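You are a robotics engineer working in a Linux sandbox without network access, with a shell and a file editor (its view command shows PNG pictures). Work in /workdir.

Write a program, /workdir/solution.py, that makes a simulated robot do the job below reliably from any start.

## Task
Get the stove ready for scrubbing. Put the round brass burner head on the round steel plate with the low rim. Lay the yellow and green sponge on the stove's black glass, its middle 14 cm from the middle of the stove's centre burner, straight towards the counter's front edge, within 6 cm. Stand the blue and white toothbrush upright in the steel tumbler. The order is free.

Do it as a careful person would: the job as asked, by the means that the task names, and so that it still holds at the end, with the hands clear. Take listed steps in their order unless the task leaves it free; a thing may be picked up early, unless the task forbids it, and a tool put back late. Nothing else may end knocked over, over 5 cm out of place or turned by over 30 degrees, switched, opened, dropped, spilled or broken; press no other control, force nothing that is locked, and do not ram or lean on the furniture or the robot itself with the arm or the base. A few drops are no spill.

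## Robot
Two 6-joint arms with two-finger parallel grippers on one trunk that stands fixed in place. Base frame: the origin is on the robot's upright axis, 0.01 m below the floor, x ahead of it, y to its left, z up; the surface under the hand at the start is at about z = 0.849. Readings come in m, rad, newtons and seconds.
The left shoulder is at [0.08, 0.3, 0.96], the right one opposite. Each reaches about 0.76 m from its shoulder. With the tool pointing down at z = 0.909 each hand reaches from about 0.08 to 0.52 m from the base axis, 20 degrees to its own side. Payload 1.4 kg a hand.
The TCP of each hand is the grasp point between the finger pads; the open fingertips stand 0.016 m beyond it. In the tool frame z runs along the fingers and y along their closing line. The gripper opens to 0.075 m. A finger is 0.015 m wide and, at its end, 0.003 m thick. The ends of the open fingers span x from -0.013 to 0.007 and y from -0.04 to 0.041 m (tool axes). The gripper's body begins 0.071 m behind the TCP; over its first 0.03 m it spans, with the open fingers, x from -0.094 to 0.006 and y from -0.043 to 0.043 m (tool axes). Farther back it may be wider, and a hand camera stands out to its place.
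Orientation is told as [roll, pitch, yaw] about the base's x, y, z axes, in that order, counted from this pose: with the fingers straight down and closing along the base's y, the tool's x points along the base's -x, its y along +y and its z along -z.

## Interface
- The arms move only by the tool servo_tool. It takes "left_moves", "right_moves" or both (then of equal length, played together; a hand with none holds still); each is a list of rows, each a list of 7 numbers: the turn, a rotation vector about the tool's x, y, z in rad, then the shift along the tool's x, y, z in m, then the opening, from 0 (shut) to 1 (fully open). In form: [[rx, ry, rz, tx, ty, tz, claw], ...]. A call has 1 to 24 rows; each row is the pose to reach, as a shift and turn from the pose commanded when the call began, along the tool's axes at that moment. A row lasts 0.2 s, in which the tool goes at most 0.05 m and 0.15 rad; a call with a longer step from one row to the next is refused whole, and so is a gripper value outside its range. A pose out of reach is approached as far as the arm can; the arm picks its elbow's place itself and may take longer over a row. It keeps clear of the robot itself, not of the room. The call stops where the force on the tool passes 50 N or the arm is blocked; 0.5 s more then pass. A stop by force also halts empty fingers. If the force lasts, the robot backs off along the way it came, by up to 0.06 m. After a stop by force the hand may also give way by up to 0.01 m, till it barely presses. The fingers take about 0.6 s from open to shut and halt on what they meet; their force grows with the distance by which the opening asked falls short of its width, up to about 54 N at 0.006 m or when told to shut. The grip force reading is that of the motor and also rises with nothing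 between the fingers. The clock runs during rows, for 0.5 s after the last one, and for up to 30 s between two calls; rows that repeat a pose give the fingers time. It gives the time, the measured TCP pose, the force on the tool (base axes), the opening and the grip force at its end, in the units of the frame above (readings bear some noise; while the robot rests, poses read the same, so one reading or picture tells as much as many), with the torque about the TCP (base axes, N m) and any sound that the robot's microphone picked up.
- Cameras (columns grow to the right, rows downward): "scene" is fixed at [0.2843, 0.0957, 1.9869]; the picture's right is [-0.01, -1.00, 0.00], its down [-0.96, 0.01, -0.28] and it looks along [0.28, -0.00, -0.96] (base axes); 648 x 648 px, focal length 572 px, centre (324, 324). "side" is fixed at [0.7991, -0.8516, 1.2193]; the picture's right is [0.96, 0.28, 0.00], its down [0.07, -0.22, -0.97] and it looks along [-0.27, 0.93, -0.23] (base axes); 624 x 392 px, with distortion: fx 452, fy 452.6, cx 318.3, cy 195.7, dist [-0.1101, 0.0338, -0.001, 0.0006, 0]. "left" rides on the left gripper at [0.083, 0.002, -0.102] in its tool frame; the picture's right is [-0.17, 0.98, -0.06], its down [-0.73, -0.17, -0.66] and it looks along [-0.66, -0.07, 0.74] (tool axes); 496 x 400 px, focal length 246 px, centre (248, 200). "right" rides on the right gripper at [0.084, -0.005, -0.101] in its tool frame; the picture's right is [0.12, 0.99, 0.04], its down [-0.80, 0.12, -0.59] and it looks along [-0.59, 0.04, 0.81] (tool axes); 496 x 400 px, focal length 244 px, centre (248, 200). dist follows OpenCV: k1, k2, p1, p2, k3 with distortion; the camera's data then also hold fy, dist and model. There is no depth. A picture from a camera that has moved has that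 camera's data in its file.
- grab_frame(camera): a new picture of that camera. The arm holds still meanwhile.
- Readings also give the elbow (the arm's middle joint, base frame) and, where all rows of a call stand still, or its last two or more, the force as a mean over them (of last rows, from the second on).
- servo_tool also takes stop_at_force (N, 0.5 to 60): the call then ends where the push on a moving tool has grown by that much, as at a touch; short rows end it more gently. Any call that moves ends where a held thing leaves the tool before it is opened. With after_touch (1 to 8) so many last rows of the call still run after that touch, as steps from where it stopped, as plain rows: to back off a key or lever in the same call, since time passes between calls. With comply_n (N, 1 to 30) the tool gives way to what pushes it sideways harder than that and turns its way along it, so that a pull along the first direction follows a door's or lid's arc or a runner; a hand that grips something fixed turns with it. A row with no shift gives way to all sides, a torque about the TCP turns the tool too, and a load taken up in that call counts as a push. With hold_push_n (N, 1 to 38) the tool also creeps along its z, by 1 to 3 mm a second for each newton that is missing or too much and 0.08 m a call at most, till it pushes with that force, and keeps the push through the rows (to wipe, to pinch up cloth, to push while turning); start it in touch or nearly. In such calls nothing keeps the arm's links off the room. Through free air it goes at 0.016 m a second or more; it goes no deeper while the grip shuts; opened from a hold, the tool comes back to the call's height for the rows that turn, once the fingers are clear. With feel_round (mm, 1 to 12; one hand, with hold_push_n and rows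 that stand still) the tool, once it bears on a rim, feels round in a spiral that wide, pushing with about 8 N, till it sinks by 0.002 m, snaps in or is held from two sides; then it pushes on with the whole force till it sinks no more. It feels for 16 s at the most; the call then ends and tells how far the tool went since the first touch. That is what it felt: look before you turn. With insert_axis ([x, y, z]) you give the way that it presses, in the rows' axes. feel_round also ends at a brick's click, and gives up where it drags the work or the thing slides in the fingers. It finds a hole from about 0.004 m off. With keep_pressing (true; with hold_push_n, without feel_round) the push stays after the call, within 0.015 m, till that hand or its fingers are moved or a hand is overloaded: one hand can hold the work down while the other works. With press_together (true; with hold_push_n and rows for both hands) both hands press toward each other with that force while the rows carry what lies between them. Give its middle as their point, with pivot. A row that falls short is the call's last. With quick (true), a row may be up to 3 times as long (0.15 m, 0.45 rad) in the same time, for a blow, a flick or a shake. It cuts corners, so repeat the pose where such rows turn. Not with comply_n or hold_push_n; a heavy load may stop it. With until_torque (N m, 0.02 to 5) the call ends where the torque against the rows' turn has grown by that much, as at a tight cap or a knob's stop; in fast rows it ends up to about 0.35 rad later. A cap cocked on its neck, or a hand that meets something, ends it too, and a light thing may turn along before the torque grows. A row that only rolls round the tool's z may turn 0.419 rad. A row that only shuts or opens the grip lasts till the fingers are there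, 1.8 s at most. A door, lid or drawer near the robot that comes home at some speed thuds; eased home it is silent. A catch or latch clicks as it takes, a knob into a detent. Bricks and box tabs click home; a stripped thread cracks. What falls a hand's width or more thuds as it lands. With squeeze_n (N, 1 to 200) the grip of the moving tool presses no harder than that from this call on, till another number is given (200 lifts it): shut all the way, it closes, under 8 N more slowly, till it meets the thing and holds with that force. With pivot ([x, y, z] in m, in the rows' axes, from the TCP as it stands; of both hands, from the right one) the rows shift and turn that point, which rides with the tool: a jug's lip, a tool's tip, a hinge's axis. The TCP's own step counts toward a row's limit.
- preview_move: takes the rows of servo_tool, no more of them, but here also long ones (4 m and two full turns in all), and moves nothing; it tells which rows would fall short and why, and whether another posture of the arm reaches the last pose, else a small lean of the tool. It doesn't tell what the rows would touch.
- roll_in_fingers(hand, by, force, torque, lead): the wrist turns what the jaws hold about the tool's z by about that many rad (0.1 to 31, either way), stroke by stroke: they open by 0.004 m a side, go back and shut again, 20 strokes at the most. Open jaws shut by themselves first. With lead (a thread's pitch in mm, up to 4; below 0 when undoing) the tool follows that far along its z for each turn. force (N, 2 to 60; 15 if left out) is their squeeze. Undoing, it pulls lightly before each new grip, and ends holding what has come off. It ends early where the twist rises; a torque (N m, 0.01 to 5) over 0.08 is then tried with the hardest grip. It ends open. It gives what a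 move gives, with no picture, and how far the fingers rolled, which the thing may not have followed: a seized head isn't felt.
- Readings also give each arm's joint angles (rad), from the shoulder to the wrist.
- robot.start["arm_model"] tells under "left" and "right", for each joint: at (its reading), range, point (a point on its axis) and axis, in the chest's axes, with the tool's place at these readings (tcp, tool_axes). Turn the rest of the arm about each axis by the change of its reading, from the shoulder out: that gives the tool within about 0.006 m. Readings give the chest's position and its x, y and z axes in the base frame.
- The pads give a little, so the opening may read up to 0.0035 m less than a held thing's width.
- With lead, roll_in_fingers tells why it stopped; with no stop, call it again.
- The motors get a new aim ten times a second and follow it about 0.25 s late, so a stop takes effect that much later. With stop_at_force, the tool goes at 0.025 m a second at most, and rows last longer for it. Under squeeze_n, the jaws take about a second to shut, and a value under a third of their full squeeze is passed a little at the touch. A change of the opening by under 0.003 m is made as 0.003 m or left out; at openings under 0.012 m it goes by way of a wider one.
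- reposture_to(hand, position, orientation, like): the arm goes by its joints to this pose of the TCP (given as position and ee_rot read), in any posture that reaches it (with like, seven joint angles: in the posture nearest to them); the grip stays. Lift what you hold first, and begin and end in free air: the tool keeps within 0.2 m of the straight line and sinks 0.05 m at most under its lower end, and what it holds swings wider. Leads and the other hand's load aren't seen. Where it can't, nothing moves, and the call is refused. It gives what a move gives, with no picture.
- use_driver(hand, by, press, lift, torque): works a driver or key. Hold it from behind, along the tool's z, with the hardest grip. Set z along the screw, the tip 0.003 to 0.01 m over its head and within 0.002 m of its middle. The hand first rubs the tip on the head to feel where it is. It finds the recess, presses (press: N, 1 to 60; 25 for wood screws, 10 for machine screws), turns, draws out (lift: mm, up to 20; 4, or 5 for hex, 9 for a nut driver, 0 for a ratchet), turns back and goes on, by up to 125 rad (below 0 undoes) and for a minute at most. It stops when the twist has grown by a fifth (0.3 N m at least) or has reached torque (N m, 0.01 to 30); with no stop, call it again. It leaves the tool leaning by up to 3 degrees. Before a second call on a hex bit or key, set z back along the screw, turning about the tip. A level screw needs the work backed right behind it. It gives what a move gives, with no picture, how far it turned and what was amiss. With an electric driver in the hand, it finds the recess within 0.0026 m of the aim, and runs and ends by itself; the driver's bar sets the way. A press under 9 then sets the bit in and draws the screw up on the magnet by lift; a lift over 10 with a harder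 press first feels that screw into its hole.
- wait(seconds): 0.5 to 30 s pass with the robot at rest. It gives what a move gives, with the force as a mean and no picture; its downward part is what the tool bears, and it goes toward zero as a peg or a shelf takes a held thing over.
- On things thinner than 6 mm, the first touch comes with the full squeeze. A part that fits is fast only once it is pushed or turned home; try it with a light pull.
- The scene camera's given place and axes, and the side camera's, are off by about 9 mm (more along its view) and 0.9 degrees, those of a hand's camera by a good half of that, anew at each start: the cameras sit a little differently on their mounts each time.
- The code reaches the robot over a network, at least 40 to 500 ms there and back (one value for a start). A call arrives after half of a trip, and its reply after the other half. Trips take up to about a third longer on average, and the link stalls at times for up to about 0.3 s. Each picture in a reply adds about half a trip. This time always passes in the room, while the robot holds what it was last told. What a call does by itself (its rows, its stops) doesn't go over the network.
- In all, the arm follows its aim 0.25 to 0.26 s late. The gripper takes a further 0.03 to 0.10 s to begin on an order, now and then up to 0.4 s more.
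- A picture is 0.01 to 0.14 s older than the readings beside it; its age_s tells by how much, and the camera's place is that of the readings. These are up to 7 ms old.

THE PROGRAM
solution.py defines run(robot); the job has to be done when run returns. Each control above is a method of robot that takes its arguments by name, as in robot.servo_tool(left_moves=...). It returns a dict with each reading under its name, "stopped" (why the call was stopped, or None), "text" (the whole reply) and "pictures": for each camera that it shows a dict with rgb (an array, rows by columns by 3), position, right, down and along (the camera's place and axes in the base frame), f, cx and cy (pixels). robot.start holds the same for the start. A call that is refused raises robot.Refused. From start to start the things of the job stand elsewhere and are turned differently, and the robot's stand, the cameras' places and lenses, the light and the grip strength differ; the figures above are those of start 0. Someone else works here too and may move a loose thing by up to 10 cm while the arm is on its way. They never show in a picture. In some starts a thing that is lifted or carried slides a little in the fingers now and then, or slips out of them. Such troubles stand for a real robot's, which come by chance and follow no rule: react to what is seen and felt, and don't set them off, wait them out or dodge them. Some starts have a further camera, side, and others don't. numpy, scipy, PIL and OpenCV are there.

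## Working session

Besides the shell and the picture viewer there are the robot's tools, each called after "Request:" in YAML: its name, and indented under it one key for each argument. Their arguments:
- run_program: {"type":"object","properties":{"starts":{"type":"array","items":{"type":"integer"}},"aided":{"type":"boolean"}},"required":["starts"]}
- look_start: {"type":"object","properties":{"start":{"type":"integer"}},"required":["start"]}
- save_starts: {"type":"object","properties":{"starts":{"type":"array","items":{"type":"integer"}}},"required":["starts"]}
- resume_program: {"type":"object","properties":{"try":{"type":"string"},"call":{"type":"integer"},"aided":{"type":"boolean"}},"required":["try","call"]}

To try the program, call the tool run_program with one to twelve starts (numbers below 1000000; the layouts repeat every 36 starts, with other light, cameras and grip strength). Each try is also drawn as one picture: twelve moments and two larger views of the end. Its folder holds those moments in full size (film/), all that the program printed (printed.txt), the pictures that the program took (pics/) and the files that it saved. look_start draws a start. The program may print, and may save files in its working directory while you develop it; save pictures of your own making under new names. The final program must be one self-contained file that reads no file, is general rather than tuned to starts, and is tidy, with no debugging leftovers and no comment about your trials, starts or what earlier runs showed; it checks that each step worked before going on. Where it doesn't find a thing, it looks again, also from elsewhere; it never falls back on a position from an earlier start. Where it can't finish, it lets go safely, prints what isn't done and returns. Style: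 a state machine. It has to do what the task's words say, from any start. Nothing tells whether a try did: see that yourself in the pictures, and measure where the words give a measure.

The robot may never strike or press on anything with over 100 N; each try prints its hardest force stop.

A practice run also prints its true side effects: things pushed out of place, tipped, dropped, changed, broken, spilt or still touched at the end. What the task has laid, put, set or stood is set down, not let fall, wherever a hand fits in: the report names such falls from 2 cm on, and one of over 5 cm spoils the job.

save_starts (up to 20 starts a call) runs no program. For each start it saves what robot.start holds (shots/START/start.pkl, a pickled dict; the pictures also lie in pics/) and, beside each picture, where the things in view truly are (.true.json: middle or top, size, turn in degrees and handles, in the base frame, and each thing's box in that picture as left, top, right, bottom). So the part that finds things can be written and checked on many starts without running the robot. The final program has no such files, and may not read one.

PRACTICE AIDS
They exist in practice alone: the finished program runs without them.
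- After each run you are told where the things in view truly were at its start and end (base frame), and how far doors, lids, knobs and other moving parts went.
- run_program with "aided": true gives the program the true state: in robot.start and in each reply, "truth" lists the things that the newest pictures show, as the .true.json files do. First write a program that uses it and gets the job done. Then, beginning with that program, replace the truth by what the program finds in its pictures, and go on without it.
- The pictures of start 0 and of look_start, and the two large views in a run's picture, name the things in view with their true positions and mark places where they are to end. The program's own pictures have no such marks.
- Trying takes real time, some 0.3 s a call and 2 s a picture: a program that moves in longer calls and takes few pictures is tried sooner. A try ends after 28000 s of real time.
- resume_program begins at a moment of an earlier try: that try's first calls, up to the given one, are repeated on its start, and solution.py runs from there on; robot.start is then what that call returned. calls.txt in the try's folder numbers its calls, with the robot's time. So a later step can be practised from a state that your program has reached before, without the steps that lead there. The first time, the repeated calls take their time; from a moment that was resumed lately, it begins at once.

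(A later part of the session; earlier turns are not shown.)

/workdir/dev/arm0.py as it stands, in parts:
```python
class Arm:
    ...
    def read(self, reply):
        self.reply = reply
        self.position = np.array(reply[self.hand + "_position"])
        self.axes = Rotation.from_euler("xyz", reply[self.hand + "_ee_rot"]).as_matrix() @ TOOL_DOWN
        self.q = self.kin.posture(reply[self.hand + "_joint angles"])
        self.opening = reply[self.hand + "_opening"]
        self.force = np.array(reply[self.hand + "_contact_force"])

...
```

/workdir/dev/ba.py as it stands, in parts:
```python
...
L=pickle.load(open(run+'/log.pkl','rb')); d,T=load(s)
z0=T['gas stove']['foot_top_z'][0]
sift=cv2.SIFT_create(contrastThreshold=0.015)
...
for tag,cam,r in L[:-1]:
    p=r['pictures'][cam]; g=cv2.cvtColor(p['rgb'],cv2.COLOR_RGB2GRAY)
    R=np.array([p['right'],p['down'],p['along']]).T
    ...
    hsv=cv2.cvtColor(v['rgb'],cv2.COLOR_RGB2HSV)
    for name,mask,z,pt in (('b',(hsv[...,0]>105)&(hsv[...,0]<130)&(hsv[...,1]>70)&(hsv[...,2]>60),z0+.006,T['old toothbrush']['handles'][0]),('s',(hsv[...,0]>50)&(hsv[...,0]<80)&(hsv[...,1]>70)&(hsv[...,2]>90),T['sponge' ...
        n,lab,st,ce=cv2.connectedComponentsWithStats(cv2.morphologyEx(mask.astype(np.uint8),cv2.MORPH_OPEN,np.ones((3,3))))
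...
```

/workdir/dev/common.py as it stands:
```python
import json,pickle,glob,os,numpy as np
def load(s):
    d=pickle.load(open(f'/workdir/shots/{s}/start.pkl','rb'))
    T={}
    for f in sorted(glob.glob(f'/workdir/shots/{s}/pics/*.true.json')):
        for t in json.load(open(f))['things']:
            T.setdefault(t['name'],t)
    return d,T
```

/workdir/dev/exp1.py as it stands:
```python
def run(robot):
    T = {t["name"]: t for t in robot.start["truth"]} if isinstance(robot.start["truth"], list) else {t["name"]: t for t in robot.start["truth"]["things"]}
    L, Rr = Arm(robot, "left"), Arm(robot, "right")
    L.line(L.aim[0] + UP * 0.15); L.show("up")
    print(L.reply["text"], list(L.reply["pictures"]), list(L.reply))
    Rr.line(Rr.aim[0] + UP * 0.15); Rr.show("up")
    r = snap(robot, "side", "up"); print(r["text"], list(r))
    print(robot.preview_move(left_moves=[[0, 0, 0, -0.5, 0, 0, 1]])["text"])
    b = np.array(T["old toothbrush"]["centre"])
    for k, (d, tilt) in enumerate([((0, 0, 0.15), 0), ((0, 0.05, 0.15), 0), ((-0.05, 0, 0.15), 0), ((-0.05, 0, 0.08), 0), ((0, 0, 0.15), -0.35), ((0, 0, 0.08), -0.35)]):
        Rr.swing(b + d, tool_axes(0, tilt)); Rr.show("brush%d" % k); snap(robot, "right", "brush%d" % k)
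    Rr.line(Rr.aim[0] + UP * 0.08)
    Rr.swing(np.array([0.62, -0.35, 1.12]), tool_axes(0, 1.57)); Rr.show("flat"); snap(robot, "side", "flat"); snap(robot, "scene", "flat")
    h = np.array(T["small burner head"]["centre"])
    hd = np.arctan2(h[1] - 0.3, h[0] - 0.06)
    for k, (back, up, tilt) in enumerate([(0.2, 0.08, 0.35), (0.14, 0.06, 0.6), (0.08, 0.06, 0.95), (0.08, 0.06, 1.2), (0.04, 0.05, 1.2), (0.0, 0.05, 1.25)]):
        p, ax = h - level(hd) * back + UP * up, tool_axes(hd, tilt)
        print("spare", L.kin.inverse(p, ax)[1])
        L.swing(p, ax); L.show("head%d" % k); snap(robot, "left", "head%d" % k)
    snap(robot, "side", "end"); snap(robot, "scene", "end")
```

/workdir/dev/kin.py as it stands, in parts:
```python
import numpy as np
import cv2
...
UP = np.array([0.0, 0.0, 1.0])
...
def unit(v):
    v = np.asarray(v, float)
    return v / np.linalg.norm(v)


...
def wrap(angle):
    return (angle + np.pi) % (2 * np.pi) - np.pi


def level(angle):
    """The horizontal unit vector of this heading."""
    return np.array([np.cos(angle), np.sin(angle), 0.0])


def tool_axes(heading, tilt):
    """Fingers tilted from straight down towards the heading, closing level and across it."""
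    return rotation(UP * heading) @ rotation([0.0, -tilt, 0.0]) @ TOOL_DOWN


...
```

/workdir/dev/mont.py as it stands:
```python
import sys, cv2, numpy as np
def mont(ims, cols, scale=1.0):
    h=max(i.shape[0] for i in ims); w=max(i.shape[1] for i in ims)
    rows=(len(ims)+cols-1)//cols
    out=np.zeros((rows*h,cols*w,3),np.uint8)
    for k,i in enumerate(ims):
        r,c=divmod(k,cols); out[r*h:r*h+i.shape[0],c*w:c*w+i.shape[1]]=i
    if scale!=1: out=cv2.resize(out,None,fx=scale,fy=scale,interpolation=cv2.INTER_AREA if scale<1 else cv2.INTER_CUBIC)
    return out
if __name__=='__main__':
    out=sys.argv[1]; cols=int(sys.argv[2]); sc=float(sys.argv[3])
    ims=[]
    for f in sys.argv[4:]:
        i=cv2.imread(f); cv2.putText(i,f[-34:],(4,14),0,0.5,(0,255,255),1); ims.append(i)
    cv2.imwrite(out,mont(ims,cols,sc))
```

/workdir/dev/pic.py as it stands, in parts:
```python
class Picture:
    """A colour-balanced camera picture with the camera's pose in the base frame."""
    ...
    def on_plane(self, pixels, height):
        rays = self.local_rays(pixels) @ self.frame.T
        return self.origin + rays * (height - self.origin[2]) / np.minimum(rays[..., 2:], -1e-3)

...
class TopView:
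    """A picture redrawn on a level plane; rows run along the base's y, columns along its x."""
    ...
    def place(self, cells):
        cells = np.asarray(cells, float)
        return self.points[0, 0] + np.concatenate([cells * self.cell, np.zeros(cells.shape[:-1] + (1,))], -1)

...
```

View /workdir/dev/m1.png

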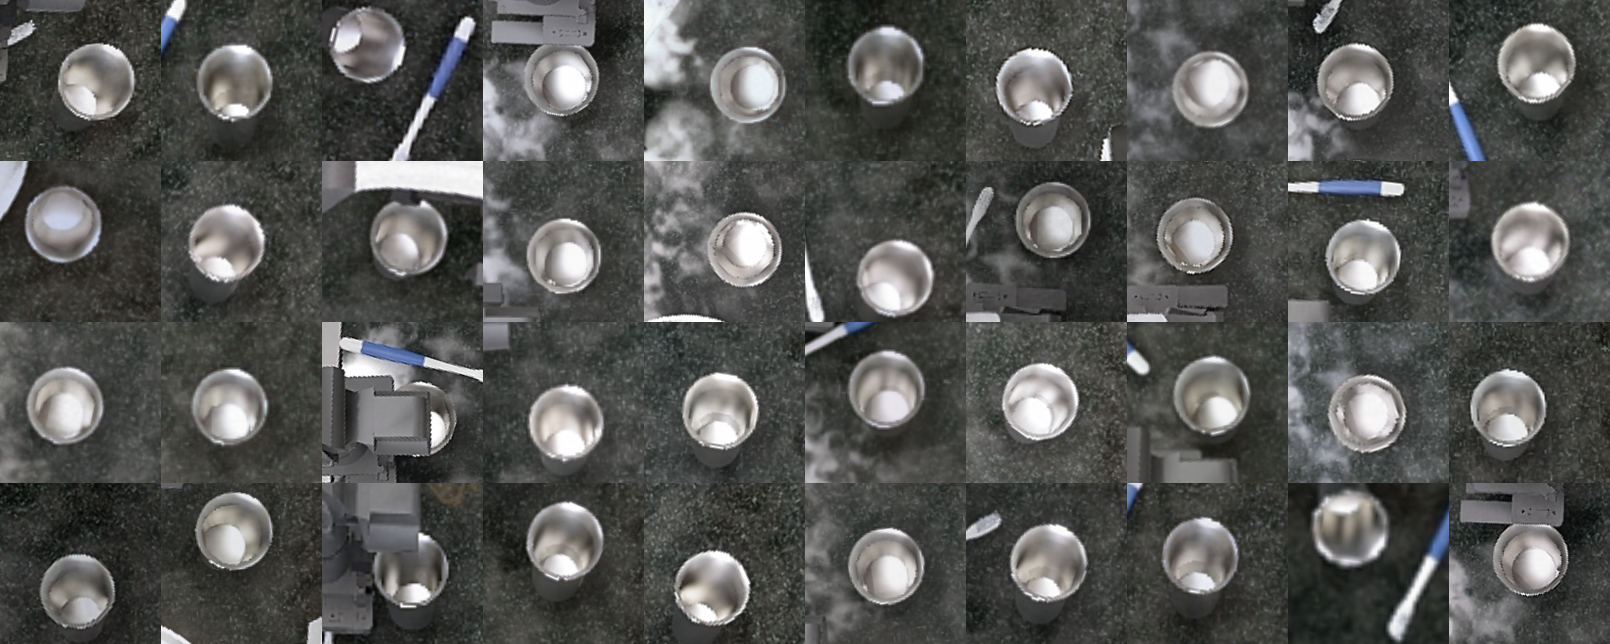

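```bash
cd /workdir/dev; cat > const.py <<'E'

# The things, in m; heights count from the surface that they stand on.
COUNTER_HEIGHT = 0.84
HEAD_RADIUS, HEAD_RIM, HEAD_TOP = 0.0345, 0.018, 0.033
PLATE_RADIUS, PLATE_RIM, PLATE_FLOOR = 0.125, 0.026, 0.003
TUMBLER_RADIUS, TUMBLER_RIM, TUMBLER_FLOOR = 0.037, 0.092, 0.003
SPONGE = np.array([0.09, 0.06, 0.032])
BRUSH_LENGTH, BRUSH_AXIS, BRUSH_BLUE = 0.19, 0.006, 0.063
GLASS, TRAY_RADIUS = 0.091, 0.09
BURNER_SPAN, BURNER_SETBACK = 0.485, 0.1145
HUES = {"brass": (22, 66), "green": (95, 165), "yellow": (42, 72), "blue": (200, 255)}
E
cat > scene.py <<'E'


def colour_mask(rgb, colour, saturation=0.22, brightness=45):
    hsv = cv2.cvtColor(cv2.GaussianBlur(rgb, (0, 0), 0.8), cv2.COLOR_RGB2HSV)
    low, high = HUES[colour]
    return (hsv[..., 0] > low) & (hsv[..., 0] < high) & (hsv[..., 1] > saturation) & (hsv[..., 2] > brightness)


def blobs(mask, least):
    """The connected patches of a mask that hold at least so many pixels, as masks, largest first."""
    mask = cv2.morphologyEx(mask.astype(np.uint8), cv2.MORPH_OPEN, np.ones((3, 3)))
    mask = cv2.morphologyEx(mask, cv2.MORPH_CLOSE, np.ones((3, 3)))
    count, labels, stats, _ = cv2.connectedComponentsWithStats(mask)
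    return [labels == k for k in sorted(range(1, count), key=lambda k: -stats[k, 4]) if stats[k, 4] >= least]


def outline(mask):
    return max(cv2.findContours(mask.astype(np.uint8), cv2.RETR_EXTERNAL, cv2.CHAIN_APPROX_NONE)[0], key=len)[:, 0]


def slopes(grey, blur=1.0):
    """The direction in which the picture brightens, of length near 1 on every clear edge."""
    smooth = np.log(cv2.GaussianBlur(grey, (0, 0), blur) + 15)
    dy, dx = np.gradient(smooth)
    size = np.hypot(dx, dy) + 0.03 / blur
    return dx / size, dy / size


def ring_response(view, radii):
    """For each cell, the share of a circle round it that is the edge of something bright."""
    dx, dy = slopes(view.grey)
    best = None
    for radius in np.asarray(radii) / view.cell:
        y, x = np.mgrid[-int(radius) - 3:int(radius) + 4, -int(radius) - 3:int(radius) + 4]
        distance = np.hypot(x, y) + 1e-9
        ring = np.exp(-0.5 * ((distance - radius) / 0.6) ** 2)
        ring /= ring.sum() * distance
        response = -cv2.filter2D(dx * view.valid, -1, ring * x) - cv2.filter2D(dy * view.valid, -1, ring * y)
        best = response if best is None else np.maximum(best, response)
    return best


def peaks(view, response, least):
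    """(score, place) of the local maxima, best first."""
    rows, columns = np.nonzero((response >= cv2.dilate(response, np.ones((15, 15)))) & (response > least))
    return sorted(((response[r, c], view.points[r, c]) for r, c in zip(rows, columns)), key=lambda peak: -peak[0])


def overview(picture, height):
    return TopView(picture, height, picture.on_plane(picture.centre, height), 0.85, 0.002)


def find_stove(picture, counter):
    """The middle of the centre burner and the heading of the stove's back, from the three drip trays."""
    view = overview(picture, counter + GLASS)
    trays = peaks(view, ring_response(view, TRAY_RADIUS * np.array([0.94, 0.97, 1.0, 1.03])), 0.15)[:25]
    best, found = 0.6, None
    for (score_a, a), (score_b, b) in itertools.combinations(trays, 2):
        misfit = abs(np.linalg.norm(a - b) / BURNER_SPAN - 1)
        if misfit > 0.07:
            continue
        back = unit(np.cross(a - b, UP))
        back *= np.sign(back @ (a + b))
        centre = (a + b) / 2 + back * BURNER_SETBACK
        score_c, c = next((tray for tray in trays if np.linalg.norm(tray[1] - centre) < 0.02), (0.0, centre))
        score = score_a + score_b + score_c - 2 * misfit
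        if score > best:
            best, found = score, (c if score_c > 0.5 else centre, heading_of(back))
    return found


def find_counter_edge(picture, counter, burner, stove_heading):
    """The heading square to the counter's front edge, pointing inward, and a point of that edge."""
    view = overview(picture, counter)
    dx, dy = slopes(view.grey, 1.5)
    strong = view.valid & (np.hypot(dx, dy) > 0.6)
    offsets, dx, dy = (view.points - burner)[strong], dx[strong], dy[strong]
    best, found = 100.0, None
    for heading in stove_heading + np.radians(np.arange(-25, 25, 0.5)):
        inward = level(heading)
        ahead = -offsets @ inward
        use = (ahead > 0.36) & (ahead < 0.8) & (-(dx * inward[0] + dy * inward[1]) > 0.97 * np.hypot(dx, dy))
        votes = np.convolve(np.bincount((ahead[use] / view.cell).astype(int), minlength=5), np.ones(3), "same")
        if votes.max() > best:
            best, found = votes.max(), (heading, burner - inward * votes.argmax() * view.cell)
    return found


def find_round(picture, height, radius, allowed, least):
    """The middle of the best bright disc of this radius among the allowed places."""
    view = overview(picture, height)
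    response = ring_response(view, radius * np.array([0.95, 0.975, 1.0, 1.025, 1.05]))
    found = peaks(view, response * allowed(view.points), least)
    DBG.append([round(float(f[0]),2) for f in found[:2]])
    return found[0][1] if found else None


def find_patch(picture, height, colour, size, allowed):
    """The middle and the long axis' heading of the patch of this colour that comes nearest to this length and width."""
    view = overview(picture, height)
    best, found = 0.75, None
    DBG.append([])
    for patch in blobs(colour_mask(view.rgb, colour) & view.valid & allowed(view.points), 0.35 * size[0] * size[1] / view.cell ** 2):
        middle, sides, angle = cv2.minAreaRect(outline(patch))
        measured = np.sort(sides)[::-1] * view.cell
        misfit = np.abs(np.log((measured + 0.01) / (np.array(size) + 0.01))).sum()
        misfit += max(0.0, 1.6 - np.median(view.rgb[patch].max(1)) / np.median(view.grey[cv2.dilate(patch.astype(np.uint8), np.ones((21, 21))) > patch])) * (colour != "blue") * 0.4
        DBG[-1].append(round(float(misfit),2))
        if misfit < best:
            best, found = misfit, (view.place(middle), np.radians(angle + 90 * (sides[1] > sides[0])))
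    DBG[-1]=sorted(DBG[-1])[:2]
    return found
E
python3 - <<'E'
s=open('kin.py').read()
s=s.replace("import numpy as np","import itertools\n\nimport numpy as np").replace("def tool_axes",'''def heading_of(vector):
    return np.arctan2(vector[1], vector[0])


def tool_axes''')
open('kin.py','w').write(s)
E
cat > t.py <<'E'
from common import *
from mont import mont
exec(open('kin.py').read()+open('const.py').read()+open('pic.py').read()+open('scene.py').read())
np.set_printoptions(precision=0,suppress=True)
for s in range(36):
    d,T=load(s); P=Picture(d['pictures']['scene']); h=.84; DBG=[]
    burner,hd=find_stove(P,h); eh,ep=find_counter_edge(P,h,burner,hd)
    st=T['gas stove']; thd=np.radians(st['yaw']+90); tb=np.array(st['centre'])+level(thd)*.034
    dr=T.get('top stove unit pan drawer'); teh=heading_of(-np.array(dr['axis'])) if dr else np.nan
    off=(burner-tb)[:2]
    def oncounter(p):
        a=(p-ep)@level(eh); return (a>-.01)&(a<.6)&(np.abs((p-burner)@level(eh+np.pi/2))<1.0)
    def offstove(p):
        return oncounter(p)&((np.abs((p-burner)@level(hd+np.pi/2))>.38)|((p-burner)@level(hd)<-.25))
    e=lambda p,n: 'None' if p is None else '%.0f'%(1000*np.linalg.norm((p[0] if isinstance(p,tuple) else p)[:2]-T[n]['centre'][:2]-off))
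    r=[e(find_round(P,h+PLATE_RIM,PLATE_RADIUS,offstove,.2),'steel plate'),e(find_round(P,h+TUMBLER_RIM,TUMBLER_RADIUS,offstove,.2),'steel tumbler'),
       e(find_patch(P,h+.11,'brass',(.069,.069),oncounter),'small burner head'),e(find_patch(P,h+.032,'green',(.09,.06),oncounter),'sponge'),e(find_patch(P,h+.006,'blue',(.08,.014),oncounter),'old toothbrush')]
    print(s,off*1000,'%.0f %.0f d%.2f'%(np.degrees(wrap(hd-thd)),np.degrees(wrap(eh-teh)),(burner-ep)@level(eh)),*[f'{a}{b}'.replace(' ','') for a,b in zip(r,DBG)])
E
time python3 t.py
```

```text
0 [31. 19.] 1 0 d0.66 23[0.89,0.24] 24[0.89,0.58] 13[0.11,0.43] 20[0.18] 55[0.66]
1 [-5. -3.] 0 0 d0.52 3[0.76,0.25] 1[0.87,0.49] 2[0.08,0.57] 1[0.17] 37[0.43]
2 [-31. -36.] -1 nan d0.56 2[0.67,0.26] 6[0.88,0.53] 5[0.07,0.53] 5[0.13] 35[0.43]
3 [-3. -3.] -0 1 d0.70 1[0.74,0.28] 121[0.67,0.62] 1[0.07] 1[0.09] 36[0.3]
4 [26. 12.] -0 -3 d0.79 8[0.72,0.28] 7[0.83,0.53] 754[0.42,0.48] 5[0.12] None[]
5 [ 5. -9.] 0 -0 d0.55 7[0.62,0.25] 11[0.88,0.63] 6[0.08] 5[0.23] 50[0.5]
6 [-8.  3.] 0 0 d0.56 4[0.58,0.3] 3[0.87,0.55] 3[0.14] 5[0.4] 34[0.43]
7 [-5.  8.] 0 0 d0.54 9[0.85,0.28] 8[0.85,0.65] 8[0.1,0.56] 9[0.1] 34[0.37]
8 [-4. -3.] -2 -1 d0.55 11[0.64,0.23] 11[0.85,0.56] 6[0.07,0.61] None[] 26[0.37]
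9 [11. -6.] 0 -0 d0.55 6[0.56,0.34] 12[0.88,0.55] 2[0.1] 4[0.52] 21[0.43]
10 [-28. -23.] 1 nan d0.59 11[0.84,0.24] 13[0.89,0.46] 7[0.06,0.59] 11[0.07] 43[0.38]
11 [-14.  -1.] -0 -0 d0.55 3[0.6,0.24] 8[0.88,0.53] 3[0.1] 3[0.14] 39[0.5]
12 [13.  6.] 0 0 d0.63 13[0.88,0.28] 12[0.82,0.53] 7[0.12,0.57] None[] 36[0.45]
13 [-11.   9.] 1 nan d0.63 7[0.67,0.27] 14[0.86,0.54] 5[0.07,0.37] 10[0.1] 46[0.42]
14 [15. 10.] -2 0 d0.70 20[0.65,0.27] 5[0.85,0.67] 11[0.07] 20[0.34] 35[0.28]
15 [ 6. 42.] 1 0 d0.56 6[0.56,0.25] 4[0.89,0.52] 7[0.12,0.65] 8[0.1] 38[0.48]
16 [  1. -25.] 1 -2 d0.77 5[0.79,0.35] 8[0.88,0.58] 11[0.26] 8[0.12] 31[0.19]
17 [-10.  -5.] -0 7 d0.69 6[0.45,0.25] 2[0.85,0.51] 2[0.06,0.29] 2[0.18] 31[0.37]
18 [-2. 10.] -1 0 d0.55 3[0.72,0.25] 3[0.88,0.64] 2[0.06,0.54] 1[0.15] 34[0.39]
19 [10.  6.] 0 0 d0.62 9[0.75,0.23] 9[0.87,0.58] 4[0.14,0.92] None[] None[0.92]
20 [-23.   8.] -0 0 d0.61 7[0.73,0.27] 9[0.88,0.48] 5[0.1] 4[0.13] 45[0.17]
21 [-16.   4.] -1 nan d0.61 15[0.65,0.27] 5[0.87,0.61] 1[0.06] 10[0.37] 40[0.4]
22 [19. 12.] -1 -4 d0.75 2[0.63,0.27] 5[0.48,0.47] 2[0.05] 4[0.15] 35[0.26]
23 [-1.  7.] -1 -0 d0.60 10[0.66,0.26] 13[0.88,0.63] 1[0.09,0.6] 8[0.18] None[0.96]
24 [-6. 14.] 1 1 d0.56 8[0.61,0.26] 10[0.89,0.52] 4[0.1] 5[0.2] 47[0.46]
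25 [ 11. -20.] -1 -0 d0.57 10[0.7,0.23] 11[0.88,0.61] 5[0.08,0.5] 7[0.17] 24[0.41]
26 [-6.  3.] -0 0 d0.55 5[0.66,0.27] 4[0.88,0.49] 4[0.1,0.61] 4[0.12] 36[0.4]
27 [11. -9.] -0 -0 d0.55 6[0.52,0.25] 7[0.86,0.59] 4[0.09,0.51] 4[0.39] 32[0.45]
28 [16. 26.] -1 nan d0.57 14[0.85,0.28] 22[0.81,0.63] 6[0.15,0.57] 11[0.17] 32[0.22]
29 [-16.   3.] -1 -0 d0.55 6[0.61,0.23] 7[0.89,0.61] 1[0.07,0.6] 6[0.16] 32[0.6]
30 [ 2. 19.] -2 nan d0.55 8[0.71,0.3] 10[0.89,0.54] 2[0.05,1.09] 7[0.13] 45[0.41]
31 [ -0. -25.] 0 -5 d0.75 7[0.65,0.28] 9[0.88,0.62] 5[0.06] 7[0.15] None[0.81]
32 [8. 3.] -0 0 d0.55 2[0.66,0.28] 1[0.67,0.55] 1[0.09,0.67] 3[0.18] None[]
33 [  8. -21.] 0 -0 d0.61 7[0.83,0.24] 8[0.89,0.52] 5[0.06] 9[0.33] 38[0.41]
34 [-5. 19.] -1 -0 d0.55 9[0.45,0.23] 13[0.88,0.54] 4[0.1,0.6] 3[0.11] 24[0.45]
35 [4. 4.] -0 4 d0.73 10[0.57,0.28] 3[0.88,0.48] 1[0.07] 1[0.17] 37[0.25]
real	0m53.346s
user	0m56.065s
sys	0m2.133s
```

```bash
cd /workdir/dev; cat > t2.py <<'E'
from common import *
from mont import mont
exec(open('kin.py').read()+open('const.py').read()+open('pic.py').read()+open('scene.py').read())
d,T=load(4); P=Picture(d['pictures']['scene']); v=overview(P,.95); im=v.rgb[:,:,::-1].astype(np.uint8).copy()
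cv2.drawContours(im,cv2.findContours(colour_mask(v.rgb,'brass').astype(np.uint8),0,1)[0],-1,(255,255,0),1)
a=im[100:750,100:750]
L=pickle.load(open('../runs/003_start0/log.pkl','rb')); L={(t,c):r for t,c,r in L}
P=Picture(L['brush5','right']['pictures']['right']); v=TopView(P,.855,(.454,-.278),.13,.0004)
M=cv2.getRotationMatrix2D((325,325),-28,1); b=cv2.warpAffine(v.rgb[:,:,::-1].astype(np.uint8),M,(650,650))[220:430]
c=cv2.resize(L['head5','left']['pictures']['left']['rgb'][70:180,170:332,::-1],None,fx=4,fy=4,interpolation=cv2.INTER_CUBIC)
b=np.vstack([b[:,:648],c])
cv2.imwrite('m1.png',mont([a,b],2))
r=L['head5','left']; P=Picture(r['pictures']['left']); print(P.origin,P.frame,P.focal)
E
python3 t2.py
```

```text
[0.644  0.2335 0.9472] [[ 0.10428717 -0.43078814  0.89640714]
 [ 0.97769715 -0.12080313 -0.17179897]
 [ 0.18229774  0.89433114  0.40858212]] 245.5
```

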